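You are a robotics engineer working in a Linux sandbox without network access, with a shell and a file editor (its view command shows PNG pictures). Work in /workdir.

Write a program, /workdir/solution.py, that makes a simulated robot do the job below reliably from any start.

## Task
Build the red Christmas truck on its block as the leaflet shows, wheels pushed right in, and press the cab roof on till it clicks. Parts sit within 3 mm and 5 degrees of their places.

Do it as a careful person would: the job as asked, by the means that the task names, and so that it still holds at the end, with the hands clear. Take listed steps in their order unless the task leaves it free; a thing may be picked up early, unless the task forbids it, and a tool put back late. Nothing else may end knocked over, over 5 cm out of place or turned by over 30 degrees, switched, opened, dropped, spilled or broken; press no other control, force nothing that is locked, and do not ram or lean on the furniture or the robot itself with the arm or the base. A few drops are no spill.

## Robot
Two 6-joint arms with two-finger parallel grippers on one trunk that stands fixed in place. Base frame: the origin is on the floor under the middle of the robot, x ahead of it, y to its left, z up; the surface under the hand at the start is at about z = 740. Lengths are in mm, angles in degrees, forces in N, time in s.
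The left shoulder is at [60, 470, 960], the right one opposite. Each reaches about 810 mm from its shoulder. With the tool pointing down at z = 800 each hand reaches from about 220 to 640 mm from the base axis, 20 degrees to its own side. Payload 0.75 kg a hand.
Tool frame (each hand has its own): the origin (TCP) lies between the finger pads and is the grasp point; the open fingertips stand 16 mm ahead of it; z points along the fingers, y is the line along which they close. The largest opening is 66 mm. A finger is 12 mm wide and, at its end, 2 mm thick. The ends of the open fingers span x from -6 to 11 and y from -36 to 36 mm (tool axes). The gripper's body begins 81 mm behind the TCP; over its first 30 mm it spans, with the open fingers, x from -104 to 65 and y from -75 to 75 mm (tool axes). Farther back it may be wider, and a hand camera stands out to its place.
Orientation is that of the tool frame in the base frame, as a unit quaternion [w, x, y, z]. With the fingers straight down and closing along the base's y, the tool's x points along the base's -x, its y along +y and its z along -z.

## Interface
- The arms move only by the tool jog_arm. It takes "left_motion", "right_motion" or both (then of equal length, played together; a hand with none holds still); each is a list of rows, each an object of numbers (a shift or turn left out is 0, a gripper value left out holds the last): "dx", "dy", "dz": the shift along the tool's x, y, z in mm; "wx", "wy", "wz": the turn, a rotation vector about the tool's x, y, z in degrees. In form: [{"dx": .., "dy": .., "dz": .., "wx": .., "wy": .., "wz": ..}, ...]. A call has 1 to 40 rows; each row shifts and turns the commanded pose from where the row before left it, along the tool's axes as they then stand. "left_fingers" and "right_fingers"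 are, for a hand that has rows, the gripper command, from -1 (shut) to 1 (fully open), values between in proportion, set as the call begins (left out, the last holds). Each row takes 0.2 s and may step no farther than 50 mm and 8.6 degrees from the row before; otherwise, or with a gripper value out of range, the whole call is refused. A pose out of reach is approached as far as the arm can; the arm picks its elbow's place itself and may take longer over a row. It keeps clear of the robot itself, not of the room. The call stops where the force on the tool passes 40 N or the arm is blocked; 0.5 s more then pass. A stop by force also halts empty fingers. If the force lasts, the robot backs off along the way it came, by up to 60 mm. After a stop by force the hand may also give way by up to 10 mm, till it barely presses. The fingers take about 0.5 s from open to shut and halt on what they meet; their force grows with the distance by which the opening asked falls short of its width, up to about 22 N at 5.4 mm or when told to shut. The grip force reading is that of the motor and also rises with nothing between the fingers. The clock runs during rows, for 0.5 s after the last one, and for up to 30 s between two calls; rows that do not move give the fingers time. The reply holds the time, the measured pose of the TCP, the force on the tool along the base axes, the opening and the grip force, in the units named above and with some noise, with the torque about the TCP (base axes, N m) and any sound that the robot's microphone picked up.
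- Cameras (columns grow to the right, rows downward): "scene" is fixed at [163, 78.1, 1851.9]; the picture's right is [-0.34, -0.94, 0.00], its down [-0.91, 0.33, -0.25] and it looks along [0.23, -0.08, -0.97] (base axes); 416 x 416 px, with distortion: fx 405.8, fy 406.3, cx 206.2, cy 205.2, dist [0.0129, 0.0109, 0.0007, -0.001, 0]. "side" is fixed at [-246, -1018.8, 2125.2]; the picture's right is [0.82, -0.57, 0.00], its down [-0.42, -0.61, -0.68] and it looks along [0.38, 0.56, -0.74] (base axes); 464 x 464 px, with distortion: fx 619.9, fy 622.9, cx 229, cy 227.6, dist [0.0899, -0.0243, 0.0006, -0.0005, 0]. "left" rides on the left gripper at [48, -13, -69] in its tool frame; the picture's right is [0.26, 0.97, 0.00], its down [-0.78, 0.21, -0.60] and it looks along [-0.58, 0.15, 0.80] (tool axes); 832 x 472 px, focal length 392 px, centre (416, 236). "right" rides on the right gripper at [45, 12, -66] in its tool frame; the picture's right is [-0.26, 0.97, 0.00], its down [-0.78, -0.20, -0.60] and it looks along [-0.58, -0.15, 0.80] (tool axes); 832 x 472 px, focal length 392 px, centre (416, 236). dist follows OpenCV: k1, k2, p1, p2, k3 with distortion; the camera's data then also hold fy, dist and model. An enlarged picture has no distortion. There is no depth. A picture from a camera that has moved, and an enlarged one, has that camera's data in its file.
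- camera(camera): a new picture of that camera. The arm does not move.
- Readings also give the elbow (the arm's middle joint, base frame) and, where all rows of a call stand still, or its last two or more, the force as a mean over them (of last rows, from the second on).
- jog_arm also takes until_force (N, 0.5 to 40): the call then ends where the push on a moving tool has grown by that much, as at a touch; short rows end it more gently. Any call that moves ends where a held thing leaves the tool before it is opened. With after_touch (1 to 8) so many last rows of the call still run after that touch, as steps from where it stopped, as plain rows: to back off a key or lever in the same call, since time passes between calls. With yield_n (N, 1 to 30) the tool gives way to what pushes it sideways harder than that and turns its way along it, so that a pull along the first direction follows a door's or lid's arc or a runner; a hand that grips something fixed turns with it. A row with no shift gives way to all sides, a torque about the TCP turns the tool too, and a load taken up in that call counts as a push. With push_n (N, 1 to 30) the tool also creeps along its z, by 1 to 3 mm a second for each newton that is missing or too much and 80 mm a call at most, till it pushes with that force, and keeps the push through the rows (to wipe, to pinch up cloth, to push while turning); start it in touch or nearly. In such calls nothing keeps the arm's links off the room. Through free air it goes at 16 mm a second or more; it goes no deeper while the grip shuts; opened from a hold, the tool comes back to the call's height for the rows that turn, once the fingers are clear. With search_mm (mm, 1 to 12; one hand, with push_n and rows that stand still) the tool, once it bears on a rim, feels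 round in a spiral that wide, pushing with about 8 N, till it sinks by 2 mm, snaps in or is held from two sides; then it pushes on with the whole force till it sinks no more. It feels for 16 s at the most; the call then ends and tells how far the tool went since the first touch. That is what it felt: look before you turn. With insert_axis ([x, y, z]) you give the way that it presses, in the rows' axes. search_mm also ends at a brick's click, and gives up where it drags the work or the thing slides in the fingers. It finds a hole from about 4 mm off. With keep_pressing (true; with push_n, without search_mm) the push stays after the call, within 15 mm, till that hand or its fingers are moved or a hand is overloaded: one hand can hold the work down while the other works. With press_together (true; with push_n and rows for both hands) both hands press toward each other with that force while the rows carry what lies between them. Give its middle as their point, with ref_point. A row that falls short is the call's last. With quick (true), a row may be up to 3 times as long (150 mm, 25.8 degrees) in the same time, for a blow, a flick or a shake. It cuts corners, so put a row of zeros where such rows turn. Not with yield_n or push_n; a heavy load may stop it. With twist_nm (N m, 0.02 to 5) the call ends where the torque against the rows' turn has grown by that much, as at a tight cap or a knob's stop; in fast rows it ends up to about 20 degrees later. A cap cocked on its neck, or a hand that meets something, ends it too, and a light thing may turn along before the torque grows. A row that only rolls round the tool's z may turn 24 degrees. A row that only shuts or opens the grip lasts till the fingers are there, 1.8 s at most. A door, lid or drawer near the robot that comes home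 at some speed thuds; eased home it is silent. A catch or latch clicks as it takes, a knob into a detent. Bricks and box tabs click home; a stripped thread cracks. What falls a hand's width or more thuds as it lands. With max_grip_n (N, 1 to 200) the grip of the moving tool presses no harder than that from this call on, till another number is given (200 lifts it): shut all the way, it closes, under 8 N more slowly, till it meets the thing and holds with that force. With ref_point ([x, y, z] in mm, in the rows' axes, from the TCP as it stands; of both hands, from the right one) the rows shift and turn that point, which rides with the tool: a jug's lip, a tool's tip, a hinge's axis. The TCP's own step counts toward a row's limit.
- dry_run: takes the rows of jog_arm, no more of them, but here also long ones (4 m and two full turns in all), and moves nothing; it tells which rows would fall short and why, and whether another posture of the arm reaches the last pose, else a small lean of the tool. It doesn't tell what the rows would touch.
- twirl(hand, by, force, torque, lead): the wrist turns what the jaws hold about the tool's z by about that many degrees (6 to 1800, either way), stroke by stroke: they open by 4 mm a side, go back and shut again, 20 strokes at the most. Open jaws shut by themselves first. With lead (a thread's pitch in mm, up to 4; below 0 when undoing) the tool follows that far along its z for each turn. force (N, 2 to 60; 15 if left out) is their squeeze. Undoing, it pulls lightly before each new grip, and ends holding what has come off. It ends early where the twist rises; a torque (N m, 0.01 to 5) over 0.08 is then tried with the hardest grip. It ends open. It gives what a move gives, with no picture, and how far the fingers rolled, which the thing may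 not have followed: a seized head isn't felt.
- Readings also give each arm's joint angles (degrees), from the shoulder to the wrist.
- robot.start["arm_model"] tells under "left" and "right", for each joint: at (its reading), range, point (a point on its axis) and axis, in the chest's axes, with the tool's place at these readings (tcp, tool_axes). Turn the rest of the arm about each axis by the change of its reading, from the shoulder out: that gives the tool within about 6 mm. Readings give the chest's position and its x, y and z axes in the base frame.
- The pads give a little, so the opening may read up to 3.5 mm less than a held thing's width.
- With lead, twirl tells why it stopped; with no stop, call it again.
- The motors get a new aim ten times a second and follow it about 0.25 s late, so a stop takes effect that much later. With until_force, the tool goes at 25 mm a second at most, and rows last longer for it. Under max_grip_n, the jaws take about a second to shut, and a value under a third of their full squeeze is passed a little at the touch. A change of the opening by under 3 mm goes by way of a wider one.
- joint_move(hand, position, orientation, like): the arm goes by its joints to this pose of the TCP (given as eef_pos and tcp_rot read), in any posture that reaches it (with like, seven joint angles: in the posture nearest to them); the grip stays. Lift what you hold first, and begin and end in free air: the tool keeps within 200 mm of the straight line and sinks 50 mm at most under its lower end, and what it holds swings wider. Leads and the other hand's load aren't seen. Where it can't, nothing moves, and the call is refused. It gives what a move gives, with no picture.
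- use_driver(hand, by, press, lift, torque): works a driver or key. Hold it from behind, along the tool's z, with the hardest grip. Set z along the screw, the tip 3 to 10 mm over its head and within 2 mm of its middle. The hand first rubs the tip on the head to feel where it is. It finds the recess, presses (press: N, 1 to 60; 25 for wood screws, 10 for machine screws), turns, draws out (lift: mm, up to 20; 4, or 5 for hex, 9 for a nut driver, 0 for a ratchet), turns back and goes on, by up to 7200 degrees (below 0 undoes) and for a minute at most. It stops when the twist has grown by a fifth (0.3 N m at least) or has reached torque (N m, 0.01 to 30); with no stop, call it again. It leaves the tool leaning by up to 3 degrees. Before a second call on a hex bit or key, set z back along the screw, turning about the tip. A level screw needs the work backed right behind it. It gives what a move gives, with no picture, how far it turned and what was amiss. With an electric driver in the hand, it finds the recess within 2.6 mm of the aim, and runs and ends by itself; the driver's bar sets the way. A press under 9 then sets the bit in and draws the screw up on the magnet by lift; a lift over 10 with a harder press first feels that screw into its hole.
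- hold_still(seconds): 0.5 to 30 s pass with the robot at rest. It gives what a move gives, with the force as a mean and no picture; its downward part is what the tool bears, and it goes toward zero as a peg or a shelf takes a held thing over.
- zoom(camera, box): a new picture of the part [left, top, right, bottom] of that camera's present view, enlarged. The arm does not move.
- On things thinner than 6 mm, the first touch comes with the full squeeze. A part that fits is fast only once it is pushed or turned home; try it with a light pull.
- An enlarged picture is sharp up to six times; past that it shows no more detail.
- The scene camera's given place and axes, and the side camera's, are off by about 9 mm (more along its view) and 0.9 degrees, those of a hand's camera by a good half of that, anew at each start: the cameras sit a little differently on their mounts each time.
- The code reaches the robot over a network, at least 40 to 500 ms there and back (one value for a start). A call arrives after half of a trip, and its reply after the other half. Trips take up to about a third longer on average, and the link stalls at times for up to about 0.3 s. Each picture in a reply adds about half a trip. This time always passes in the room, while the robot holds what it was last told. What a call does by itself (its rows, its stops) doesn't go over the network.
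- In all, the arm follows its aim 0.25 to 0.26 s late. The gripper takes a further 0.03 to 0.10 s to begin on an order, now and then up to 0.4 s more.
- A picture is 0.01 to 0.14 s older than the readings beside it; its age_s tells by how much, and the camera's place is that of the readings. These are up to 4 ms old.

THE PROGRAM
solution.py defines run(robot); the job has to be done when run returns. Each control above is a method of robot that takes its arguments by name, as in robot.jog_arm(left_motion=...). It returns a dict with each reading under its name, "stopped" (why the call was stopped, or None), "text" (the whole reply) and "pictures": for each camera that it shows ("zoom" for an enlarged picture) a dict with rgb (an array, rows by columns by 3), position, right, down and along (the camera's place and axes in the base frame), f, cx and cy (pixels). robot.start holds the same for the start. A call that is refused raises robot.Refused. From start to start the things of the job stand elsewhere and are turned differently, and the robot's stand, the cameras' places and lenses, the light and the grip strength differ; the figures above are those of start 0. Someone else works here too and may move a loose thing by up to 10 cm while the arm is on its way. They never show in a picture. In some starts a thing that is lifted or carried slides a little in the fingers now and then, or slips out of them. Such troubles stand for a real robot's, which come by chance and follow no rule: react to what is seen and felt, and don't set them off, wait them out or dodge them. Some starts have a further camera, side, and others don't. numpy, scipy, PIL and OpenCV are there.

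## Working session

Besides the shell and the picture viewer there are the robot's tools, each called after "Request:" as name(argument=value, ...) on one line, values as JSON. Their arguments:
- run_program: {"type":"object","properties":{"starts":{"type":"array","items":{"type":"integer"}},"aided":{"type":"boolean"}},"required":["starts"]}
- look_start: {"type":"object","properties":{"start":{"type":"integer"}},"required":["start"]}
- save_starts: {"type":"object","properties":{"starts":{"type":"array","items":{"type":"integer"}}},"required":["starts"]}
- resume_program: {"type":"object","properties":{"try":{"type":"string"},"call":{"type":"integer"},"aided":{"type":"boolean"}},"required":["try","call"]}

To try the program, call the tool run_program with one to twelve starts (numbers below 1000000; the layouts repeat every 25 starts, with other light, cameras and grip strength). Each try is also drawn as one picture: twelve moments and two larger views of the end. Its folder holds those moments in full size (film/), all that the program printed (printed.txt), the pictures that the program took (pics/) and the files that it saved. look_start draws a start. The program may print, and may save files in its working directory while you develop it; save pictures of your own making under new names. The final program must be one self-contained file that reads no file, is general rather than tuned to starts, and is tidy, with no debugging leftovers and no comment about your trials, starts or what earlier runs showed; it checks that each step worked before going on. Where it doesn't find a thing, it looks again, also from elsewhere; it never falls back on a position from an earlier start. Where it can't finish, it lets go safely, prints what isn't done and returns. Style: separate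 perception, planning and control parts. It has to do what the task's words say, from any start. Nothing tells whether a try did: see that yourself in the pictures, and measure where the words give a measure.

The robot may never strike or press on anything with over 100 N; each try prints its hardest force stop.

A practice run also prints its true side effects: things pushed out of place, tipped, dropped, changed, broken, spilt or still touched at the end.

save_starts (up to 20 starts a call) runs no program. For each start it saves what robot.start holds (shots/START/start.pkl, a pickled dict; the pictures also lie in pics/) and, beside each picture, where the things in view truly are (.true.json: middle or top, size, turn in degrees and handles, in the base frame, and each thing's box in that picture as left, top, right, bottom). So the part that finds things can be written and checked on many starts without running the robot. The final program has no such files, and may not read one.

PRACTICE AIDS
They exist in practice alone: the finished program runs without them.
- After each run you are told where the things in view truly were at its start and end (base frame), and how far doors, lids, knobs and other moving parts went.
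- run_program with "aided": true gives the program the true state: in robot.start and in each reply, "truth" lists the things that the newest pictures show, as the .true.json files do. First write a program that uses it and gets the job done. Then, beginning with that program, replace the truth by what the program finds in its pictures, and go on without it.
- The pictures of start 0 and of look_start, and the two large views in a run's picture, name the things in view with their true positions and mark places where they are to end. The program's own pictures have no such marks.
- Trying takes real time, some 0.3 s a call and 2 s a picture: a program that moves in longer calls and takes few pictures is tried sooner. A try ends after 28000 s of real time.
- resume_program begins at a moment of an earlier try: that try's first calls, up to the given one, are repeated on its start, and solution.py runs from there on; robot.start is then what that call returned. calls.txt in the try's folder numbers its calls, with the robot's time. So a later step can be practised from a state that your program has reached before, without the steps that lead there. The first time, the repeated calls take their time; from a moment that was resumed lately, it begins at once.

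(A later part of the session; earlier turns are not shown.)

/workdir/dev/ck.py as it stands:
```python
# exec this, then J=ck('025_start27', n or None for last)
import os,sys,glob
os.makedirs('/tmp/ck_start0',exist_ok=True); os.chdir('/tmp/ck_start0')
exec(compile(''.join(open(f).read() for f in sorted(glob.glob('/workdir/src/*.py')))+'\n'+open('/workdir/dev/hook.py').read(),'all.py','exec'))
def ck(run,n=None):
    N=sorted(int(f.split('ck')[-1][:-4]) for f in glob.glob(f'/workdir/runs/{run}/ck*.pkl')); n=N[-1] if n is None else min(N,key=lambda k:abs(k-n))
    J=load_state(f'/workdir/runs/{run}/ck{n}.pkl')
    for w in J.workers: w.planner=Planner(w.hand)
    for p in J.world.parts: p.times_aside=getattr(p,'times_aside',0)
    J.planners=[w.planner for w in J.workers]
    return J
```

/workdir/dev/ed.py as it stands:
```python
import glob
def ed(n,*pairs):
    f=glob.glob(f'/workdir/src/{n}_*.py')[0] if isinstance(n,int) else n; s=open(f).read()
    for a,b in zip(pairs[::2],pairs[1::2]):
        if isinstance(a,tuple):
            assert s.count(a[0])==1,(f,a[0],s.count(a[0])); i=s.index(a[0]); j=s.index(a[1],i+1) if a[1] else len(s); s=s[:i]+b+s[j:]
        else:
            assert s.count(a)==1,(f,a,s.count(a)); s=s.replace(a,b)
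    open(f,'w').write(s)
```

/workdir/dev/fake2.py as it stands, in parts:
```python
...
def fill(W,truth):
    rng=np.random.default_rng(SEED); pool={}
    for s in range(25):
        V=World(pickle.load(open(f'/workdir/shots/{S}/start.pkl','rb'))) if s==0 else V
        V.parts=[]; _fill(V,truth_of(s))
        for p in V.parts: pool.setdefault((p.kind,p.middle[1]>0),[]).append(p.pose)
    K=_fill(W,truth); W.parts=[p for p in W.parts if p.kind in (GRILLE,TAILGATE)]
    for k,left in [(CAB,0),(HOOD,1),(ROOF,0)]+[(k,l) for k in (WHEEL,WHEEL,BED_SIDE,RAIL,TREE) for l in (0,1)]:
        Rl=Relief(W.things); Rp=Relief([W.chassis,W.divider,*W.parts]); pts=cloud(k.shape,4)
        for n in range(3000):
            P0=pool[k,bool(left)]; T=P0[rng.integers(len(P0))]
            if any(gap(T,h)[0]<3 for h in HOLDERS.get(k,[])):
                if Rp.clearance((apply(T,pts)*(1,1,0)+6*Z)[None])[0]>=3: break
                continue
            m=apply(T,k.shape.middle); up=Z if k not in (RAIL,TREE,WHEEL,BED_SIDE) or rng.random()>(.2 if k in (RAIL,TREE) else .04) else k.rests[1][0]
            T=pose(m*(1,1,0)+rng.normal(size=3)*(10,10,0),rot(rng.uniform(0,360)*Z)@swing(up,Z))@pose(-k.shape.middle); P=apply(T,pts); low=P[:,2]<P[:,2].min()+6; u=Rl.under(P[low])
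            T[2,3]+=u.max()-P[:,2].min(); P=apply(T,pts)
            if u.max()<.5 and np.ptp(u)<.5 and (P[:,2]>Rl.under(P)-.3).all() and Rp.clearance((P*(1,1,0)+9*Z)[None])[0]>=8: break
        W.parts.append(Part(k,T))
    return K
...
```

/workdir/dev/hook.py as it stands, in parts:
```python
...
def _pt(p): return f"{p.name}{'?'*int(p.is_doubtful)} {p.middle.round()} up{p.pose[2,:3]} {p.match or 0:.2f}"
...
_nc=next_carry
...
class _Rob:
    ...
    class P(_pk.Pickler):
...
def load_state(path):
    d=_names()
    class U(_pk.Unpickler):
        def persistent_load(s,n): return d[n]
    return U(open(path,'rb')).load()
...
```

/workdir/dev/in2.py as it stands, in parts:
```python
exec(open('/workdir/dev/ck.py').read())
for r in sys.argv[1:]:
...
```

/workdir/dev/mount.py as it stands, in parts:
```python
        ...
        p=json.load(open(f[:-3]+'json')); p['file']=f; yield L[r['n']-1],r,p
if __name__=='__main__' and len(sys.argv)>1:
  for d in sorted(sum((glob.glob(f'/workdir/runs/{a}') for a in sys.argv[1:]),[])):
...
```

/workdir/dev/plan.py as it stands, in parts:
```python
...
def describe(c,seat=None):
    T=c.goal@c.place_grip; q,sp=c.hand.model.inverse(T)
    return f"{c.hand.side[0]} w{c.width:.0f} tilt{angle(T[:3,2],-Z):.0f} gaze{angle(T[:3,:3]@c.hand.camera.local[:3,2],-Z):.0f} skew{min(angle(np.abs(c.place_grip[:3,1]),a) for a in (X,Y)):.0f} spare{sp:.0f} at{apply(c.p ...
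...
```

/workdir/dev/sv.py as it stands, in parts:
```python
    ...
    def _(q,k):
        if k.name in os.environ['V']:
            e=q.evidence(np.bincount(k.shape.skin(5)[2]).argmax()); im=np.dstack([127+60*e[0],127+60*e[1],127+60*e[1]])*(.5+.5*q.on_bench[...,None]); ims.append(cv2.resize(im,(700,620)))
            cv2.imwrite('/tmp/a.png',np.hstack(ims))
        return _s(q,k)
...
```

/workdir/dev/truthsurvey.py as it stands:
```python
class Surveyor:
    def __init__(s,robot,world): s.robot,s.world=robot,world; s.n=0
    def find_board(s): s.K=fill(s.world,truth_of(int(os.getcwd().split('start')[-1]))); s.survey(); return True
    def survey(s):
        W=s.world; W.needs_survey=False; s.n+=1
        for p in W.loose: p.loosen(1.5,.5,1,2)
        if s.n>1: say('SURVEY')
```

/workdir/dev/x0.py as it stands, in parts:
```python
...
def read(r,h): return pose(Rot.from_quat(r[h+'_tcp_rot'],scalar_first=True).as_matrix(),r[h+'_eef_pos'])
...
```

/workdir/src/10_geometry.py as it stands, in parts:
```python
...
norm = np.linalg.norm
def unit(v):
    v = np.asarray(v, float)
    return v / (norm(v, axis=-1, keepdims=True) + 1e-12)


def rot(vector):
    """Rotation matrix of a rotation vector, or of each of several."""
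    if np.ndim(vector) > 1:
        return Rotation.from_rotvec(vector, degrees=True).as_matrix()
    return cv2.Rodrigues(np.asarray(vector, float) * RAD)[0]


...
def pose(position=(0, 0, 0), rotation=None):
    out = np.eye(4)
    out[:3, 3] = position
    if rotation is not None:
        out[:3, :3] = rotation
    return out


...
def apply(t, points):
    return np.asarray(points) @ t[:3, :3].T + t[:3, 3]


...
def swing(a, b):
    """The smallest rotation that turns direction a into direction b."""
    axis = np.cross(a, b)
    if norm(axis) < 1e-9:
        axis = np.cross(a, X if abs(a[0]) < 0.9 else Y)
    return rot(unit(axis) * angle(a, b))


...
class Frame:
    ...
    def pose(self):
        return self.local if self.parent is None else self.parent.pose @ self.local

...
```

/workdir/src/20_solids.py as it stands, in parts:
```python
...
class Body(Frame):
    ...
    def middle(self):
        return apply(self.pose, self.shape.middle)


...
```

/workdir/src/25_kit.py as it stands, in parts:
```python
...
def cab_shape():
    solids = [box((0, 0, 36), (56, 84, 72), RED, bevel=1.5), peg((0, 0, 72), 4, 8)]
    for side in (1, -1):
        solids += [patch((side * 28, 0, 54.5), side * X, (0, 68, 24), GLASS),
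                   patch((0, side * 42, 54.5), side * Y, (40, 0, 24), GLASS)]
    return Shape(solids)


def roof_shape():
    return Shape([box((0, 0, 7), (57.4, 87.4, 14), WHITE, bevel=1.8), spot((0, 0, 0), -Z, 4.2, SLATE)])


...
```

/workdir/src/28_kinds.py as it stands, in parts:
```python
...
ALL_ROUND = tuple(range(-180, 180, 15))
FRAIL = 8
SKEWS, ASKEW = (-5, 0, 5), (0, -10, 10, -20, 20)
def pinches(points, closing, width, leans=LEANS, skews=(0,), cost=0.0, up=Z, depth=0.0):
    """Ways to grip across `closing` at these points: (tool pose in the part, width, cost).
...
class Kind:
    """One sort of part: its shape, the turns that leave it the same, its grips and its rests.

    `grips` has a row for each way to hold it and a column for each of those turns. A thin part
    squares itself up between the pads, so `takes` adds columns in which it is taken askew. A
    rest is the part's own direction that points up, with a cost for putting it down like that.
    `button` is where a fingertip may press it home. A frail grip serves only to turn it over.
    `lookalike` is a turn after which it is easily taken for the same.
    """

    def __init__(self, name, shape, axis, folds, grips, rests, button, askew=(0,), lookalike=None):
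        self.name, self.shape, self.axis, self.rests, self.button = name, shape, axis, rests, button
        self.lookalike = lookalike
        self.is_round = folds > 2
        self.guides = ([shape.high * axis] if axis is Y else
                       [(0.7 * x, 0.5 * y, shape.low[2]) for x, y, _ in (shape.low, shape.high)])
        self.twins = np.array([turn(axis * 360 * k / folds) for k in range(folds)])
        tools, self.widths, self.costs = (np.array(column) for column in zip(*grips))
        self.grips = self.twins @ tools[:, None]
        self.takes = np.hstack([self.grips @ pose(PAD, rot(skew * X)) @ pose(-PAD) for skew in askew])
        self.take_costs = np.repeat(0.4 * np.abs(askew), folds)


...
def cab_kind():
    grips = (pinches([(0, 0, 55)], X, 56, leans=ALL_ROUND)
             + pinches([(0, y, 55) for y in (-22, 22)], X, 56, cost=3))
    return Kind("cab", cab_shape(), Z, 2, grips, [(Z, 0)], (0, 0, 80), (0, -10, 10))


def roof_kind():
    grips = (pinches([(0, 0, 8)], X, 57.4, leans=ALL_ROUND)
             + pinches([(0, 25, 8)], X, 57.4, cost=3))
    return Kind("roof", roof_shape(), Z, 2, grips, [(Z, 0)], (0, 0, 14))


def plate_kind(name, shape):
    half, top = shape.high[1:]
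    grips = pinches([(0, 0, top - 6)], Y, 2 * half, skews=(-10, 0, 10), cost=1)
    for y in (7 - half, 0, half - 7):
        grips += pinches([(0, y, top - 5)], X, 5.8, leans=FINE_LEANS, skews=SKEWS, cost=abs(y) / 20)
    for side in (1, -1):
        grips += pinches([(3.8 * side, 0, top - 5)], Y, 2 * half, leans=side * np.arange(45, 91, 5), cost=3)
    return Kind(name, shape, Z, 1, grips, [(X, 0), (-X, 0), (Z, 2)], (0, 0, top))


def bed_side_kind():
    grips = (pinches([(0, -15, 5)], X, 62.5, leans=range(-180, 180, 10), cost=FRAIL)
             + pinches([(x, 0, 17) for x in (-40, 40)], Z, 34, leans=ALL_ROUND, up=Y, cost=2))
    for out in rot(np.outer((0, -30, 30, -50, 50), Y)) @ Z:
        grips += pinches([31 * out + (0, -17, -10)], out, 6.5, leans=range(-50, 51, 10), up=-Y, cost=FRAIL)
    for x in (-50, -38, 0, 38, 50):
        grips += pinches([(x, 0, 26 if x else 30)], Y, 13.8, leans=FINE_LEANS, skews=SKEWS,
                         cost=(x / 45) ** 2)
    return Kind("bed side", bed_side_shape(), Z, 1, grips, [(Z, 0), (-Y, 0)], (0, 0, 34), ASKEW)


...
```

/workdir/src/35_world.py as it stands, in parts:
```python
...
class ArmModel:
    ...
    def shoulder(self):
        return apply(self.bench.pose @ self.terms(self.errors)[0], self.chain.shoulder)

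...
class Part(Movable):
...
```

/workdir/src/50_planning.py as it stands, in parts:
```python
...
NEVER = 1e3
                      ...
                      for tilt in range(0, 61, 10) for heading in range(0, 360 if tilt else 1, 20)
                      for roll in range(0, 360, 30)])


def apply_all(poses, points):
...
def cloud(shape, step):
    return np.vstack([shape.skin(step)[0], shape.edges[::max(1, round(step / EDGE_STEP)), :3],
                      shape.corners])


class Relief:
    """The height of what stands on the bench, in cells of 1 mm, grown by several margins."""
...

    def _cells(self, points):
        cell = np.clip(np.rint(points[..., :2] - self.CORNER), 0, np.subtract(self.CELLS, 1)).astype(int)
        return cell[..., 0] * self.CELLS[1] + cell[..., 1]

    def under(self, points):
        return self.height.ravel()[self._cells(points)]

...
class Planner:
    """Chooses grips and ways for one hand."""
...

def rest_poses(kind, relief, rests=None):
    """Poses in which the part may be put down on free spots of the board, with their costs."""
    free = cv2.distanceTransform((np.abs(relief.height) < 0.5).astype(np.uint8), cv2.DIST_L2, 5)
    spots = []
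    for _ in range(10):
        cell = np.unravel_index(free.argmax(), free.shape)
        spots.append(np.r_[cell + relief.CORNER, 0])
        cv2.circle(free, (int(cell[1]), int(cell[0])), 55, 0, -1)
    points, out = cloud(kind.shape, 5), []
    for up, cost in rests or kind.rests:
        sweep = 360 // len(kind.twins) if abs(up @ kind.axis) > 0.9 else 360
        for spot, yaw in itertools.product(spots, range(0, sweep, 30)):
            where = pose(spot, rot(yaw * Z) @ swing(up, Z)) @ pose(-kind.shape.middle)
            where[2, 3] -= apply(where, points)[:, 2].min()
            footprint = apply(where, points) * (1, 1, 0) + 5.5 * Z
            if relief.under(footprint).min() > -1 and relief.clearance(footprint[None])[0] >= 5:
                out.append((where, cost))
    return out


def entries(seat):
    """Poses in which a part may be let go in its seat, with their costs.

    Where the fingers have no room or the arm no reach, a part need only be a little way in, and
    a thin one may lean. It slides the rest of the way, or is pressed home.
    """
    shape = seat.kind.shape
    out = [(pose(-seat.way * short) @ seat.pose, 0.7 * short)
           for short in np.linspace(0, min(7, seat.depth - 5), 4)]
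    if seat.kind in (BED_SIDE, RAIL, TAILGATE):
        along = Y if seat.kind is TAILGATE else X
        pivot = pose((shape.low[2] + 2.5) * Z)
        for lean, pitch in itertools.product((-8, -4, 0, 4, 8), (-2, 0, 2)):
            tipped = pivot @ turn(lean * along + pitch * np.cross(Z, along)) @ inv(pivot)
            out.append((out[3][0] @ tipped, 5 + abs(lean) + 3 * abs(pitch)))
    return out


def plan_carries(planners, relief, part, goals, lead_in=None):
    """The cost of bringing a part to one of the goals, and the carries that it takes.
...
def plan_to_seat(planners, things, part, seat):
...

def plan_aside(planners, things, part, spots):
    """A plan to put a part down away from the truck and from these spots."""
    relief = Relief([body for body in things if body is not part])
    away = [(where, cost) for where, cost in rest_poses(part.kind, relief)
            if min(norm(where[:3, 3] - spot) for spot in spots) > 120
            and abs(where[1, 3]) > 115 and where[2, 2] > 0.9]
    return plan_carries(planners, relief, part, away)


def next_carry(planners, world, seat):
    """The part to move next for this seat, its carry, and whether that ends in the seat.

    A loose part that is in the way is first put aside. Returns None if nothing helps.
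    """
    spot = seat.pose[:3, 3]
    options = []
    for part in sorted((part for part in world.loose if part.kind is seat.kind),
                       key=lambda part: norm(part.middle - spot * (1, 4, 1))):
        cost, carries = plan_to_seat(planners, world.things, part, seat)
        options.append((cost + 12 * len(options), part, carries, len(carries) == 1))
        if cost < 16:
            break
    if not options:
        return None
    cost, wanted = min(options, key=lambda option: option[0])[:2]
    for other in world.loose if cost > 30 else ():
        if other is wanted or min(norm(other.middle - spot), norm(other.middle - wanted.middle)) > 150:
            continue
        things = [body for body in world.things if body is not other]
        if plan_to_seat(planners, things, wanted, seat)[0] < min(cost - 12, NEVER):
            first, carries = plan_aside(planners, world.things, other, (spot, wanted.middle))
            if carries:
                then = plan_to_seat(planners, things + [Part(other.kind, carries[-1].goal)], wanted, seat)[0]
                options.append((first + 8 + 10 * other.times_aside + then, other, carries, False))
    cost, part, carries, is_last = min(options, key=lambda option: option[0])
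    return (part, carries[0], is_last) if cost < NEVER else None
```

```bash
cd /workdir && cat > dev/top.py <<'EOF'
# top views of fake2 end states: python dev/top.py seeds
exec(open('/workdir/dev/ck.py').read())
def last(seed):
    d=f'/tmp/fake{seed}_start{seed%25}'; N=sorted(int(f.split('ck')[-1][:-4]) for f in glob.glob(d+'/ck*.pkl')); J=load_state(f'{d}/ck{N[-1]}.pkl')
    for w in J.workers: w.planner=Planner(w.hand)
    J.planners=[w.planner for w in J.workers]; return J
def top(W,label):
    h=Relief(W.things).height[100:680,200:1100][::-1,::-1]; im=cv2.applyColorMap(np.clip((h+10)*2,0,255).astype(np.uint8),cv2.COLORMAP_TURBO); cv2.putText(im,label,(5,30),0,1,(255,255,255),2); return cv2.resize(im,None,fx=.55,fy=.55,interpolation=cv2.INTER_AREA)
if __name__=='__main__' and sys.argv[1:]:
    I=[]
    for s in map(int,sys.argv[1:]):
        W=last(s).world; I.append(top(W,f'{s} sh{W.hands[0].model.shoulder.round()[:2]}'))
    I+=[0*I[0]]*(-len(I)%3); cv2.imwrite('/tmp/a.png',np.vstack([np.hstack(I[k:k+3]) for k in range(0,len(I),3)]))
EOF
sleep 100; tail -6 out/fake2.txt | cut -c1-130; python dev/top.py 26 33 34; grep "==" /tmp/fake34_start9/log.txt | tail -6 | cut -c1-150; sed -n 1,92p src/25_kit.py
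```

```text
33 10s 4 [] ['At the rear left wheel: no wheel can be brought to its place.', 'CRASH ne 3129, in run', '  File "all.py", line 3015
34 28s 20 [] ['At the right stake rail: no stake rail can be brought to its place.', 'CRASH ne 3129, in run', '  File "all.py", li
35 28s 17 [] ['The truck is built.']
36 5s 3 [] ['At the rear right wheel: no wheel can be brought to its place.', 'CRASH ne 3129, in run', '  File "all.py", line 3015
37 26s 17 [] ['The truck is built.']
38 52s 20 [('right bed side', '52')] ['The truck is built.']
 945.2 == tailgate 0.8s tailgate [ 45. 260. 24.] cost 9 l w6 tilt0 gaze36 skew0 spare39 at[ 0. 0. 39.]
 991.8 == tailgate 0.1s tailgate [-105. 213. 21.] cost 5 r w6 tilt35 gaze9 skew0 spare14 at[ 0. 0. 39.] short0/0
1091.7 == rear tree 0.1s tree [-9. 74. 50.] cost 4 l w25 tilt40 gaze10 skew30 spare17 at[ 2. -3. 70.] short0/0
1175.7 == front tree 0.1s tree [ 73. -267. 49.] cost 1 r w33 tilt10 gaze46 skew0 spare19 at[ 1. -0. 45.] short0/0
1259.4 == left stake rail 0.5s stake rail [ 30. -119. 22.] cost 2 r w6 tilt20 gaze18 skew0 spare19 at[26. 0. 24.] short0/0
1343.9 == right stake rail 0.4s None


# The kit. All poses are given in the frame of the board: its origin is the middle of the
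# board's top, x runs from the truck's nose to its tail. A part's own origin is the middle of the
# face with which it sits on the truck, and its axes are those of the truck.

def board_shape():
    solids = [box((0, 0, -4.25), (349.6, 609.6, 8.5), BOARD), box((0, 0, 8), (200, 60, 16), SHADE)]
    for side in (1, -1):
        solids += [box((x, side * 135, 3), (6.7, 19.7, 6), WOOD) for x in (-155, -115, -75, -35)]
        solids += [box((130, side * 265, 4.45), (39.6, 39.6, 8.9), WOOD),
                   box((100, side * 195, 8.95), (107.6, 19.6, 17.9), WOOD),
                   box((-5, side * 47, 10.9), (39.6, 7.8, 21.8), WOOD)]
        solids += [spot((x, side * 195, 17.9), Z, 4.1, SHADE) for x in (58, 142)]
    solids += [box((x, 0, 10.9), (7.8, 39.6, 21.8), WOOD) for x in (-143.5, 137.5)]
    for x, y in ((-25, 245), (45, 260)):
        solids += [box((x, y, 5.95), (21.7, 67.6, 11.9), WOOD),
                   patch((x, y, 11.9), Z, (8, 58.2, 0), SHADE)]
    return Shape(solids)


def peg(foot, radius, height, axis=Z):
    return lathe(foot, axis, [(0, radius), (height - 1, radius), (height, radius - 1)], WOOD, sides=16)


def chassis_shape():
    solids = [box((0, 0, -9.9), (263.8, 84, 19.8), SLATE),
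              box((-135, 0, -11.5), (5.6, 83.8, 12.5), WHITE, bevel=1.2),
              patch((-122, 0, 0), Z, (7, 47.1, 0)), patch((122, 0, 0), Z, (7, 55, 0))]
    solids += [peg((x, 0, 0), 3.95, 12.1) for x in (-100, -64)]
    solids += [spot((x, 0, 0), Z, 11.7, TYRE) for x in (46, 98)]
    for side in (1, -1):
        solids += [peg((-17, side * 22, 0), 3.95, 12.1)]
        solids += [peg((x, side * 35, 0), 2.95, 12.1) for x in (30, 114)]
        solids += [spot((x, side * 42, -9), side * Y, 4.2) for x in (-82, 72)]
    return Shape(solids)


def wheel_shape():
    return Shape([lathe((0, 0, 0), -Y, [(0, 21), (2, 23), (12, 23), (14, 21)], TYRE, sides=32),
                  peg((0, 0, 0), 3.9, 22, Y),
                  spot((0, -14, 0), -Y, 15, WHITE, 0.3), spot((0, -14, 0), -Y, 8.3, RED, 0.8)])


def fender(near, far):
    a = np.linspace(-66.7, 66.7, 11) * RAD
    return [Solid([(r * np.sin(b), y, r * np.cos(b) - 10) for b in pair for y in (near, far)
                   for r in (28, 34)], RED) for pair in zip(a, a[1:])]


def hood_shape():
    a = np.linspace(0, np.pi, 19)
    section = [(24.9, 0), (-24.9, 0), *zip(24.9 * np.cos(a), 24 + 13.5 * np.sin(a))]
    return Shape([Solid([(x, y, z) for x in (-34.85, 34.85) for y, z in section], RED)]
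                 + fender(24.9, 57.9) + fender(-24.9, -57.9))


def cab_shape():
    solids = [box((0, 0, 36), (56, 84, 72), RED, bevel=1.5), peg((0, 0, 72), 4, 8)]
    for side in (1, -1):
        solids += [patch((side * 28, 0, 54.5), side * X, (0, 68, 24), GLASS),
                   patch((0, side * 42, 54.5), side * Y, (40, 0, 24), GLASS)]
    return Shape(solids)


def roof_shape():
    return Shape([box((0, 0, 7), (57.4, 87.4, 14), WHITE, bevel=1.8), spot((0, 0, 0), -Z, 4.2, SLATE)])


def grille_shape():
    return Shape([box((0, 0, 22), (5.9, 45.7, 44), WHITE, bevel=0.6)]
                 + [patch((side * 2.95, y, 23), side * X, (0, 3, 30), TYRE)
                    for y in np.linspace(-16, 16, 6) for side in (1, -1)])


def tailgate_shape():
    return Shape([box((0, 0, 22), (5.9, 53.8, 44), RED, bevel=0.6)]
                 + [patch((side * 2.95, 0, 22), side * X, (0, 46, 5), WHITE) for side in (1, -1)])


def bed_side_shape():
    return Shape([box((0, 0, 17), (115.8, 13.8, 34), RED)] + fender(-6.9, -22.9)
                 + [spot((x, 0, 34), Z, 3.5, DARK_RED) for x in (-42, 42)])


def rail_shape():
    solids = [box((0, 0, z), (111.6, 5.8, 9.7), WOOD) for z in (11, 24)]
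    for x in (-42, 42):
        solids += [box((x, 0, 16.8), (9.6, 11.6, 29.8), WOOD), peg((x, 0, 1.9), 3, 13.9, -Z)]
    return Shape(solids)
```

View /tmp/a.png

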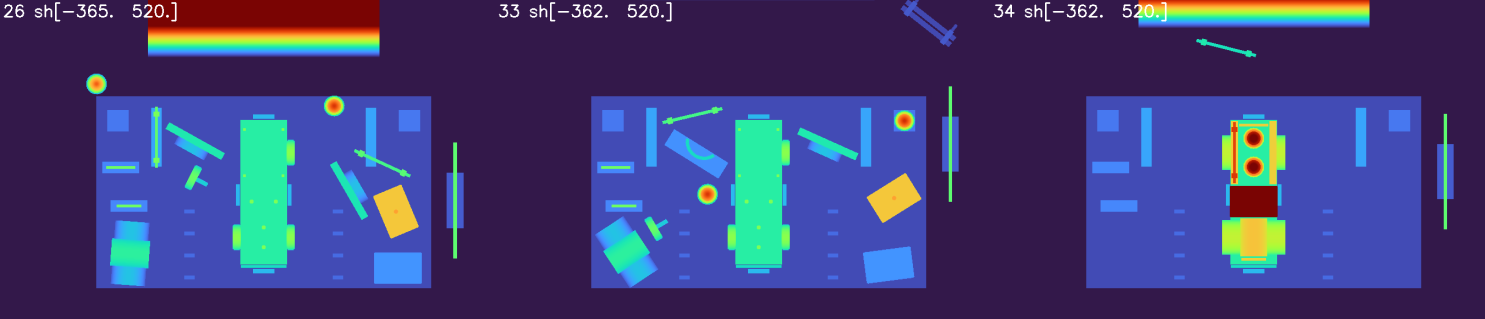

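```bash
cd /workdir && cat > /tmp/t.py <<'EOF'
import sys; A=sys.argv[1:]; sys.argv=sys.argv[:1]
exec(open('/workdir/dev/top.py').read())
for s in map(int,A):
    J=last(s); W=J.world; PL=J.planners; seat=[q for q in W.seats if not q.is_done][0]; print('==',s,seat.name,W.hands[0].model.shoulder.round())
    for p in [p for p in W.loose if p.kind is seat.kind]:
        bare=[b for b in W.things if b not in W.loose]
        c,cs=plan_to_seat(PL,bare,p,seat); print(' ',_pt(p),'bare',round(c),[describe(c) for c in cs])
        for o in W.loose:
            if o is p or min(norm(o.middle-seat.pose[:3,3]),norm(o.middle-p.middle))>200: continue
            print('    ',o.name,o.middle.round(),'without',round(plan_to_seat(PL,[b for b in W.things if b is not o],p,seat)[0]),'only',round(plan_to_seat(PL,bare+[o],p,seat)[0]),'aside',round(plan_aside(PL,W.things,o,(seat.pose[:3,3],p.middle))[0]),'rests',len(rest_poses(o.kind,Relief([b for b in W.things if b is not o]))))
EOF
python /tmp/t.py 26 33 34 36; tail -2 out/fake2.txt | cut -c1-130; cat src/26_bench.py
```

```text
== 26 rear left wheel [-365.  520.  211.]
  wheel? [ 22. 119.  23.] up[-0.  0.  1.] 0.00 bare 6 ['l w46 tilt25 gaze17 skew15 spare16 at[-1. -7. -3.]']
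     grille [-25. 245.  24.] without 1000 only 6 aside 2 rests 352
     tailgate [ 45. 260.  24.] without 1000 only 6 aside 2 rests 288
     hood [-111.  243.   19.] without 1000 only 6 aside 1 rests 3
     bed side [ 86. 128.  17.] without 6 only 1000 aside 1000 rests 27
     stake rail [100. 195.  26.] without 1000 only 6 aside 1000 rests 16
     tree [ 157. -128.   50.] without 1000 only 6 aside 1 rests 30
== 33 rear left wheel [-362.  520.  211.]
  wheel? [-61. 182.  22.] up[-0. -0.  1.] 0.00 bare 8 ['l w46 tilt25 gaze17 skew15 spare17 at[-1. -7. -3.]']
     grille [-25. 245.  24.] without 1000 only 8 aside 14 rests 360
     tailgate [ 45. 260.  24.] without 1000 only 8 aside 14 rests 332
     hood [-109.  240.   19.] without 1000 only 8 aside 1000 rests 1
     bed side [  81. -122.   17.] without 1000 only 8 aside 0 rests 54
     bed side [ 70. 113.  15.] without 15 only 1000 aside 1000 rests 15
     stake rail [139. 120.  22.] without 1000 only 8 aside 28 rests 8
     tree [-4. 93. 50.] without 1000 only 14 aside 1 rests 22
== 34 right stake rail [-362.  520.  211.]
  stake rail? [262.  50.  13.] up[-0.  0.  1.] 0.00 bare 1000 []
== 36 rear right wheel [-362.  520.  211.]
  wheel? [ 28. -97.  23.] up[-0.  0.  1.] 0.00 bare 3 ['r w46 tilt20 gaze18 skew0 spare22 at[ 0. -7. -3.]']
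     cab [  28. -260.   40.] without 1000 only 3 aside 0 rests 10
     wheel [ -56. -197.   22.] without 1000 only 3 aside 3 rests 130
     bed side [ 101. -107.   17.] without 3 only 1000 aside 1000 rests 34
     bed side [ 44. 152.  17.] without 1000 only 3 aside 0 rests 51
     stake rail [ 100. -195.   26.] without 1000 only 3 aside 1000 rests 26
     tree [136. 129.  50.] without 1000 only 3 aside 1 rests 33
  wheel? [ -56. -197.   22.] up[ 0. -0.  1.] 0.00 bare 3 ['r w46 tilt20 gaze18 skew0 spare22 at[ 0. -7. -3.]']
     cab [  28. -260.   40.] without 1000 only 4 aside 0 rests 10
     roof [-134. -248.    7.] without 1000 only 3 aside 1000 rests 8
     wheel [ 28. -97.  23.] without 1000 only 1000 aside 1000 rests 130
     bed side [ 101. -107.   17.] without 1000 only 1000 aside 1000 rests 34
     bed side [ 44. 152.  17.] without 1000 only 3 aside 0 rests 51
     stake rail [ 100. -195.   26.] without 1000 only 3 aside 1000 rests 26
     tree [136. 129.  50.] without 1000 only 3 aside 1 rests 33
39 26s 16 [] ['The truck is built.']
40 9s 5 [] ['At the rear left wheel: no wheel can be brought to its place.', 'CRASH ne 3129, in run', '  File "all.py", line 3015,


def gripper_shape(camera_y):
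    """The gripper behind its fingers: bar, motor, wrist and the two cameras."""
    bracket = [(x, y, z) for y in (-24, 24)
               for x, z in ((-34, -118), (-34, -139), (-70, -143), (-108, -121), (-100, -99))]
    return Shape([box((-2.5, 0, -91), (45, 152, 24), ROBOT), box((1, 0, -102), (72, 40, 4), ROBOT),
                  box((-8, 0, -120), (54, 50, 36), ROBOT), Solid(bracket, ROBOT),
                  box((35, camera_y, -89), (34, 10, 10), ROBOT),
                  box((54, camera_y, -79), (24, 24, 26), ROBOT, bevel=5),
                  lathe((0, 0, 0), -Z, [(138, 25), (148, 36), (235, 38)], ROBOT, sides=10)])


def link_shape(length, radius):
    return Shape([lathe((0, 0, 0), Z, [(-radius, radius), (length, radius)], ROBOT, sides=8)])


def table_shape():
    return Shape([box((184, 120, -19), (800, 1200, 20), TABLE)])


def platform_shape():
    """What the arms stand on, in the robot's base frame, with the margin that the robot keeps."""
    return Shape([box((0, 0, 800), (366, 1200, 100), ROBOT)])


def divider_shape():
    return Shape([box((0, 0, 26.5), (210, 6, 53), WOOD), box((0, 0, 6), (100, 30, 12), SHADE)])


def leaflet_shape():
    return Shape([Solid([(x, y, z) for y in (-210, 210) for x, z in ((-130, 0), (130, 0), (0, 290))],
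                        WHITE)])
```

```bash
cd /workdir && mkdir -p bak/033 && cp src/*.py bak/033/ && python - <<'EOF'
exec(open('/workdir/dev/ed.py').read())
s=open('src/50_planning.py').read()
a=s.index('def rest_poses('); b=s.index('def entries(')
s=s[:a]+'''def rest_poses(kind, relief, rests=None, usable=None):
    """Poses in which the part may be put down, with their costs: for each heading, the roomiest spots."""
    usable = np.abs(relief.height) < 0.5 if usable is None else usable
    free = cv2.distanceTransform(usable.astype(np.uint8), cv2.DIST_L2, 5)
    spots = np.argwhere(free[::8, ::8] > 8) * 8
    spots = np.c_[spots + relief.CORNER, relief.height[tuple(spots.T)]]
    skin, out = cloud(kind.shape, 5), []
    for up, cost in rests or kind.rests:
        sweep = 360 // len(kind.twins) if abs(up @ kind.axis) > 0.99 else 360
        for yaw in range(0, sweep, 30):
            attitude = pose(rotation=rot(yaw * Z) @ swing(up, Z)) @ pose(-kind.shape.middle)
            points = apply(attitude, skin)
            footprint = 4 * np.unique(np.rint(points[:, :2] / 4), axis=0)
            margins = free.ravel()[relief.cells(spots[:, None, :2] + footprint)].min(1)
            for _ in range(10):
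                if margins.max(initial=0) > 6:
                    spot = spots[margins.argmax()]
                    out.append((pose(spot - points[:, 2].min() * Z) @ attitude, cost))
                    margins[norm(spots - spot, axis=1) < 55] = 0
    return out


'''+s[b:]
a=s.index('def plan_aside(')
s=s[:a]+'''def plan_aside(planners, things, part, spots):
    """A plan to put a part down on the board or just behind it, away from the truck and these spots."""
    relief = Relief([body for body in things if body is not part])
    x, y = np.indices(relief.CELLS) + relief.CORNER[:, None, None]
    usable = (np.abs(y) > 95) & (np.abs(y) < 305) & np.where(
        x < 180, np.abs(relief.height) < 0.5, (relief.height < -8.5) & (x < 290))
    for spot in spots:
        usable &= np.hypot(x - spot[0], y - spot[1]) > 60
    away = [(where, 3 * (where[0, 3] > 150) + sum(max(160 - norm(where[:3, 3] - spot), 0) for spot in spots) / 8)
            for where, _ in rest_poses(part.kind, relief, [(Z, 0)], usable)]
    return plan_carries(planners, relief, part, away)


def plan_tipping(planners, things, part):
    """A plan to let a part go so that it tips over into a handier pose."""
    relief = Relief([body for body in things if body is not part])
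    tipped = part.kind.tipped
    return plan_carries(planners, relief, part, [] if tipped is None else rest_poses(part.kind, relief, [(tipped, 0)]))


def clearing_options(planners, world, wanted, seat, cost):
    """Plans to put aside a loose part that is in the way of the wanted one: (cost in all, part, carries)."""
    spots = seat.pose[:3, 3], wanted.middle

    def distance(part):
        return min(norm(part.middle - spot) for spot in spots)

    def cost_without(parts, *instead):
        return plan_to_seat(planners, [*(body for body in world.things if body not in parts), *instead],
                            wanted, seat)[0]

    blockers = [part for part in world.loose if part is not wanted and distance(part) < 170]
    least = cost_without(blockers) if blockers else NEVER
    if least < cost - 12:
        for part in sorted(blockers, key=distance, reverse=True):
            others = [other for other in blockers if other is not part]
            if cost_without(others) < min(least + 20, cost - 12):
                blockers = others
        for part in blockers:
            first, carries = plan_aside(planners, world.things, part, spots)
            if carries:
                then = cost_without(blockers, Part(part.kind, carries[-1].goal))
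                yield first + 8 * len(blockers) + 10 * part.times_aside + then, part, carries


def next_carry(planners, world, seat):
    """The part to move next for this seat, its carry, and whether that ends in the seat.

    Loose parts that are in the way are first put aside. Returns None if nothing helps.
    """
    options = []
    for part in sorted((part for part in world.loose if part.kind is seat.kind),
                       key=lambda part: norm(part.middle - seat.pose[:3, 3] * (1, 4, 1))):
        cost, carries = plan_to_seat(planners, world.things, part, seat)
        options.append((cost + 12 * len(options), part, carries, len(carries) == 1))
        if cost < 16:
            break
    for rank, (cost, wanted, _, _) in enumerate(sorted(options, key=lambda option: option[0])):
        if min(option[0] for option in options) >= (NEVER if rank else 30):
            options += [(*option, False) for option in clearing_options(planners, world, wanted, seat, min(cost, NEVER))]
        if min(option[0] for option in options) >= NEVER:
            cost, carries = plan_tipping(planners, world.things, wanted)
            options.append((cost, wanted, carries, False))
    cost, part, carries, is_last = min(options, key=lambda option: option[0], default=(NEVER,) * 4)
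    return (part, carries[0], is_last) if cost < NEVER else None
'''
s=s.replace('self._cells(','self.cells(').replace('def _cells(','def cells(')
open('src/50_planning.py','w').write(s)
ed(28,
'''    `lookalike` is a turn after which it is easily taken for the same.
''','''    `lookalike` is a turn after which it is easily taken for the same. Let go with `tipped`
    pointing up, it falls upright.
''',
'''askew=(0,), lookalike=None):''','''askew=(0,), lookalike=None, tipped=None):''',
'''        self.lookalike = lookalike
''','''        self.lookalike, self.tipped = lookalike, tipped
''',
'''             + pinches([(0, y, 55) for y in (-22, 22)], X, 56, cost=3))
    return Kind("cab", cab_shape(), Z, 2, grips, [(Z, 0)], (0, 0, 80), (0, -10, 10))''',
'''             + pinches([(0, y, 55) for y in (-22, 22)], X, 56, cost=3)
             + pinches([(0, 0, 22)], X, 56, leans=ALL_ROUND, cost=FRAIL)
             + pinches([(0, 0, 78)], Y, 8, leans=(40, 45, 50, 55, 60), cost=3 * FRAIL))
    return Kind("cab", cab_shape(), Z, 2, grips, [(Z, 0), (Y, 2)], (0, 0, 80), (0, -10, 10))''',
'''             + pinches([(0, 25, 8)], X, 57.4, cost=3))
    return Kind("roof", roof_shape(), Z, 2, grips, [(Z, 0)], (0, 0, 14))''',
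'''             + pinches([(0, 25, 8)], X, 57.4, leans=ALL_ROUND, cost=3)
             + pinches([(20, 0, 7)], Z, 14, up=X, cost=FRAIL))
    return Kind("roof", roof_shape(), Z, 2, grips, [(Z, 0)], (0, 0, 14), tipped=unit((0, 3, 1)))''',
'''(0, 0, 34), ASKEW)''','''(0, 0, 34), ASKEW,
                tipped=unit((0, 1, 1.1)))''')
ed('/workdir/dev/fake2.py',"            if u.max()<.5 and","            if min(norm((P.mean(0)-h.model.shoulder)[:2]) for h in W.hands)<738 and u.max()<.5 and")
EOF
grep -n "^def pose" -A6 src/10_geometry.py; cat > /tmp/t.py <<'EOF'
import sys; A=sys.argv[1:]; sys.argv=sys.argv[:1]
exec(open('/workdir/dev/top.py').read())
for s in map(int,A):
    J=last(s); W=J.world; PL=J.planners; seat=[q for q in W.seats if not q.is_done][0]; t0=_t.time(); r=_nc(PL,W,seat)
    print(s,seat.name,r and (r[0].name,r[0].middle.round(),r[1].goal[:3,3].round(),round(r[1].cost),describe(r[1])),round(_t.time()-t0,1))
EOF
python /tmp/t.py 26 33 36 40
```

```text
47:def pose(position=(0, 0, 0), rotation=None):
48-    out = np.eye(4)
49-    out[:3, 3] = position
50-    if rotation is not None:
51-        out[:3, :3] = rotation
52-    return out
53-
26 rear left wheel ('bed side', array([ 86., 128.,  17.]), array([-106.,  180.,    0.]), 7, 'l w14 tilt7 gaze31 skew5 spare40 at[-38.   0.  26.]') 0.7
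33 rear left wheel None 4.0
36 rear right wheel ('bed side', array([ 101., -107.,   17.]), array([ 231., -232.,   -9.]), 6, 'r w14 tilt20 gaze18 skew0 spare12 at[ 0.  0. 30.]') 0.7
40 rear left wheel None 4.6
```

```bash
cd /workdir && cat > dev/why.py <<'EOF'
import sys; A=sys.argv[1:]; sys.argv=sys.argv[:1]
exec(open('/workdir/dev/top.py').read())
for s in map(int,A):
    J=last(s); W=J.world; PL=J.planners; seat=[q for q in W.seats if not q.is_done][0]; print('==',s,seat.name,W.hands[0].model.shoulder.round())
    for p in [p for p in W.loose if p.kind is seat.kind]:
        bare=[b for b in W.things if b not in W.loose]
        c,cs=plan_to_seat(PL,bare,p,seat); print(' ',_pt(p),'bare',round(c),[describe(c) for c in cs])
        for o in W.loose if c<NEVER else []:
            if o is p or min(norm(o.middle-seat.pose[:3,3]),norm(o.middle-p.middle))>200: continue
            only=plan_to_seat(PL,bare+[o],p,seat)[0]
            if only>c+10: print('    ',_pt(o),'only',round(only),'aside',round(plan_aside(PL,W.things,o,(seat.pose[:3,3],p.middle))[0]),'bare aside',round(plan_aside(PL,bare,o,(seat.pose[:3,3],p.middle))[0]),'rests',len(rest_poses(o.kind,Relief([b for b in W.things if b is not o]))))
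EOF
python dev/why.py 33 40; python dev/top.py 33 40
```

```text
== 33 rear left wheel [-362.  520.  211.]
  wheel? [-61. 182.  22.] up[-0. -0.  1.] 0.00 bare 8 ['l w46 tilt25 gaze17 skew15 spare17 at[-1. -7. -3.]']
     bed side [ 70. 113.  15.] up[ 0. -1.  0.] 0.00 only 1000 aside 1000 bare aside 1000 rests 83
== 40 rear left wheel [-362.  420.  211.]
  wheel? [-134.  119.   23.] up[-0.  0.  1.] 0.00 bare 4 ['l w46 tilt20 gaze56 skew0 spare22 at[ 0. -7. -3.]']
     bed side [107. 126.  15.] up[ 0. -1.  0.] 0.00 only 1000 aside 1000 bare aside 1000 rests 150
```

View /tmp/a.png

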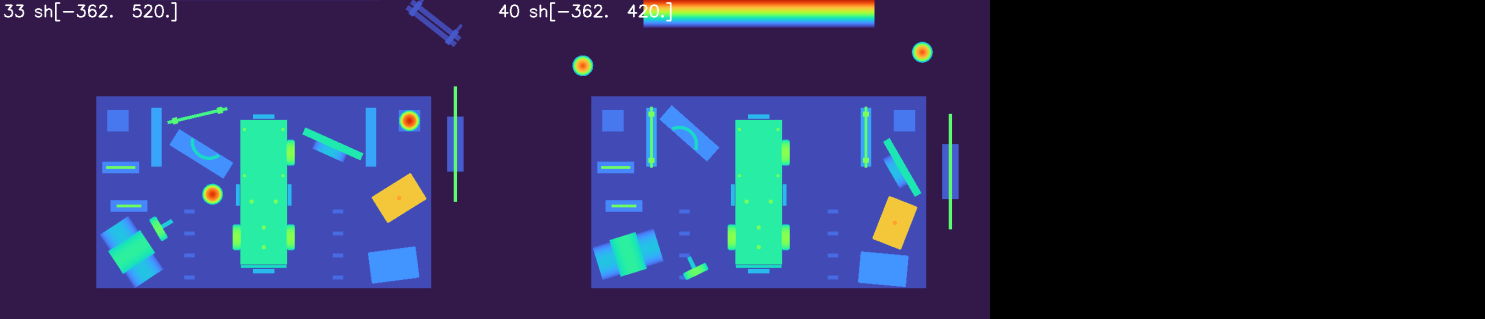

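```bash
cd /workdir && python - <<'EOF'
exec(open('/workdir/dev/ed.py').read())
ed(50,'''    away = [(where, 3 * (where[0, 3] > 150) + sum(max(160 - norm(where[:3, 3] - spot), 0) for spot in spots) / 8)
            for where, _ in rest_poses(part.kind, relief, [(Z, 0)], usable)]
    return plan_carries(planners, relief, part, away)
''','''    rests = [(Z, 0)] if part.pose[2, 2] > 0.9 else [(Z, 0), (part.pose[2, :3], 10)]
    goals = []
    for where, cost in rest_poses(part.kind, relief, rests, usable):
        nearness = sum(max(160 - norm(where[:3, 3] - spot), 0) for spot in spots)
        goals.append((where, cost + nearness / 8 + 3 * (where[0, 3] > 150)))
    return plan_carries(planners, relief, part, goals)
''')
EOF
(for s in 26 33 36 40 $(seq 41 52); do OMP_NUM_THREADS=1 timeout 200 python dev/fake2.py $s 2>&1 | tail -3; done > out/fake2.txt) & OMP_NUM_THREADS=1 timeout 560 python dev/plan4.py 5; cat out/fake2.txt | cut -c1-120
```

```text
wheel [-0.68, -0.64, -0.36] 0c 6c 0c 0c 4c
wheel [0.0, -1.0, -0.0] 1c 0c 18r 13 14
wheel [0.1, -0.0, -1.0] 5 1c 0c 16r 17r
wheel [-0.0, 1.0, 0.0] 27r 27r 34r 30r 0c
cab [-0.32, 0.0, -0.95] 21r 16r 15r 18r 18r
cab [-0.0, -0.21, -0.98] 17r 11r 11r 14r 11r
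cab [1.0, -0.0, -0.0] 28r 32r 1c 29r 38r
cab [-0.0, -1.0, 0.0] 4 12 4 4 4
cab [0.0, 0.0, 1.0] 0 0 0 0 0
hood [-0.0, -0.0, 1.0] 1 1 2 5 2
hood [-1.0, -0.0, -0.0] 5 7 16 NONE[ 20. -74.] 13
roof [1.0, -0.0, 0.0] NONE[ 197. -146.] 15r 15r 15r 20r
roof [0.0, 0.0, -1.0] 41r 39r NONE[  38. -128.] 34r 51r
roof [0.0, 0.0, 1.0] 2 4 5 7 2
grille [-1.0, 0.0, 0.0] NONE[ 225. -253.] 39r 34r 48r 29r
grille [1.0, -0.0, 0.0] 28r 28r NONE[203. -94.] 33r 31r
bed side [0.0, 0.53, -0.85] 46r NONE[ 205. -229.] NONE[208. -32.] 51r NONE[221.  73.]
bed side [0.0, 0.0, 1.0] 21 5 24r 13r 1r
bed side [-0.0, -0.0, -1.0] 59r(8s) 53r(8s) NONE[ 228. -295.] 63r(9s) 58r
bed side [-0.0, -1.0, -0.0] 51r(10s) 45r(10s) 52(10s) 39 54r(9s)
bed side [0.0, 1.0, 0.0] 8r 8r 8r 8r 8r
tailgate [-1.0, 0.0, 0.0] 34r 27r 23r NONE[ 53. -95.] 26r
tailgate [1.0, -0.0, 0.0] 26r 29r 26r 21r 24r
tree [0.98, 0.16, -0.11] 15 NONE[202. 122.] 17 21 15
tree [0.0, -0.0, 1.0] 8 1 4 1 7
tree [0.0, -0.0, -1.0] 20r 20r 18r 18r 18r
stake rail [-0.0, -1.0, 0.0] 52r 22r 17r 24r 17r
stake rail [0.0, 0.0, -1.0] 31r 37r 35r 33r 31r
26 28s 18 [] ['The truck is built.']
33 58s 19 [] ['The truck is built.']
36 30s 17 [] ['The truck is built.']
40 54s 19 [('right bed side', '45')] ['The truck is built.']
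41 22s 15 [] ['The truck is built.']
42 30s 18 [] ['The truck is built.']
43 22s 16 [] ['The truck is built.']
```

```bash
cd /workdir && sleep 120; tail -n +8 out/fake2.txt | cut -c1-120; pkill -f "seq 41" ; pkill -f fake2.py; python - <<'EOF'
exec(open('/workdir/dev/ed.py').read())
ed(50,'''def plan_tipping(planners, things, part):
    """A plan to let a part go so that it tips over into a handier pose."""
    relief = Relief([body for body in things if body is not part])
    tipped = part.kind.tipped
    return plan_carries(planners, relief, part, [] if tipped is None else rest_poses(part.kind, relief, [(tipped, 0)]))
''','''def plan_handier(planners, things, part):
    """A plan for a part that lies badly: to let it go so that it tips upright, or else to move it."""
    relief = Relief([body for body in things if body is not part])
    if part.kind.tipped is not None:
        cost, carries = plan_carries(planners, relief, part, rest_poses(part.kind, relief, [(part.kind.tipped, 0)]))
        if carries:
            return cost, carries
    return plan_aside(planners, things, part, [part.middle]) if part.times_aside < 3 else (NEVER, [])
''',
'''    for rank, (cost, wanted, _, _) in enumerate(sorted(options, key=lambda option: option[0])):
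        if min(option[0] for option in options) >= (NEVER if rank else 30):
            options += [(*option, False) for option in clearing_options(planners, world, wanted, seat, min(cost, NEVER))]
        if min(option[0] for option in options) >= NEVER:
            cost, carries = plan_tipping(planners, world.things, wanted)
            options.append((cost, wanted, carries, False))
    cost, part, carries, is_last = min(options, key=lambda option: option[0], default=(NEVER,) * 4)
    return (part, carries[0], is_last) if cost < NEVER else None
''','''    ranked = sorted(options, key=lambda option: option.cost)
    for direct in ranked:
        if cheapest().cost >= (30 if direct is ranked[0] else NEVER):
            options += clearing_options(planners, world, direct.part, seat, min(direct.cost, NEVER))
    for direct in ranked:
        if cheapest().cost >= NEVER:
            cost, carries = plan_handier(planners, world.things, direct.part)
            options.append(Option(cost, direct.part, carries, False))
    cost, part, carries, is_last = cheapest()
    return (part, carries[0], is_last) if cost < NEVER else None
''',
'''    options = []
    for part in sorted((part for part in world.loose if part.kind is seat.kind),''','''    options = []

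    def cheapest():
        return min(options, key=lambda option: option.cost, default=Option(NEVER, None, [], False))

    for part in sorted((part for part in world.loose if part.kind is seat.kind),''',
'''options.append((cost + 12 * len(options), part, carries, len(carries) == 1))''','''options.append(Option(cost + 12 * len(options), part, carries, len(carries) == 1))''',
'''    """Plans to put aside a loose part that is in the way of the wanted one: (cost in all, part, carries)."""''',
'''    """Options that begin by putting aside a loose part which is in the way of the wanted one."""''',
'''yield first + 8 * len(blockers) + 10 * part.times_aside + then, part, carries''','''yield Option(first + 8 * len(blockers) + 10 * part.times_aside + then, part, carries, False)''',
'''                      for roll in range(0, 360, 30)])
''','''                      for roll in range(0, 360, 30)])
Option = namedtuple("Option", "cost part carries is_last")
''')
ed(28,'''leans=side * np.arange(45, 91, 5), cost=3)
''','''leans=side * np.arange(45, 91, 5), cost=3)
        grips += pinches([(3.8 * side, y, top / 2) for y in (-15, 0, 15)], Z, top, leans=range(-40, 41, 10),
                         up=side * X, cost=FRAIL)
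''')
EOF
sed -n 1,30p src/10_geometry.py
```

```text
44 24s 16 [] ['The truck is built.']
45 33s 17 [] ['The truck is built.']
46 26s 17 [] ['The truck is built.']
47 24s 16 [] ['The truck is built.']
48 27s 16 [] ['The truck is built.']
"""Builds the wooden Christmas truck with two arms.

The file has these parts, in this order: geometry, shapes of the kit, perception, planning,
control, and the job itself. Lengths are in mm and angles in degrees. A pose is a 4 x 4 matrix,
a twist is a shift followed by a rotation vector.
"""
import os

for _name in ("OMP_NUM_THREADS", "OPENBLAS_NUM_THREADS"):
    os.environ.setdefault(_name, "1")

import itertools
import re

import cv2
import numpy as np
from scipy.spatial import ConvexHull
from scipy.spatial.transform import Rotation

cv2.setNumThreads(1)

# ======================================================================================
# Geometry
# ======================================================================================

RAD = np.pi / 180
X, Y, Z = np.eye(3)
norm = np.linalg.norm
```

```bash
cd /workdir && sed -i 's/^import re$/import re\nfrom collections import namedtuple/' src/10_geometry.py && cat > dev/many.sh <<'EOF'
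# many.sh FROM TO : random layouts, two at a time; prints only the odd ones
seq $1 $2 | xargs -P2 -I{} sh -c 'timeout 300 python /workdir/dev/fake2.py {} 2>&1 | tail -3' > /workdir/out/fake2.txt
grep -c . /workdir/out/fake2.txt; grep -v "\[\] \['The truck is built.'\]" /workdir/out/fake2.txt | cut -c1-170
EOF
bash dev/many.sh 49 124
```

```text
Still running in the background as job /tmp/bash_jobs.1000/295404fead0e (pid 9707).
```

```bash
cat /tmp/bash_jobs.1000/295404fead0e/stdout
```

```text
76
83 28s 18 [('front tree', '48')] ['The truck is built.']
96 54s 19 [('right bed side', '45')] ['The truck is built.']
107 18s 11 [] ['At the right bed side: no bed side can be brought to its place.', 'CRASH ne 3181, in run', '  File "all.py", line 3067, in run', '  File "all.py", line 30
119 21s 15 [] ['At the front tree: no tree can be brought to its place.', 'CRASH ne 3181, in run', '  File "all.py", line 3067, in run', '  File "all.py", line 3057, in b
120 47s 19 [('right bed side', '45')] ['The truck is built.']
```

```bash
cd /workdir && python dev/why.py 107 119; grep "==" /tmp/fake107_start7/log.txt | tail -4 | cut -c1-130;  python dev/top.py 107 119
```

```text
== 107 right bed side [-362.  420.  211.]
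  bed side? [ 334. -341.    8.] up[-0.  0.  1.] 0.00 bare 1000 []
== 119 front tree [-362.  470.  211.]
  tree? [ 309. -237.    8.] up[ 1.   0.  -0.1] 0.00 bare 1000 []
 529.3 == roof 0.1s roof [-117. -239. 7.] cost 5 r w57 tilt15 gaze22 skew0 spare23 at[ -0. -25. 8.] short1/0
 631.6 == grille 0.6s grille [-25. 245. 24.] cost 11 l w46 tilt30 gaze10 skew0 spare39 at[ 0. 0. 38.] short5/0
 707.6 == left bed side 0.1s bed side [ 70. 116. 17.] cost 0 l w14 tilt10 gaze27 skew0 spare21 at[ 0. 0. 30.] short0/0
 766.2 == right bed side 2.7s None
```

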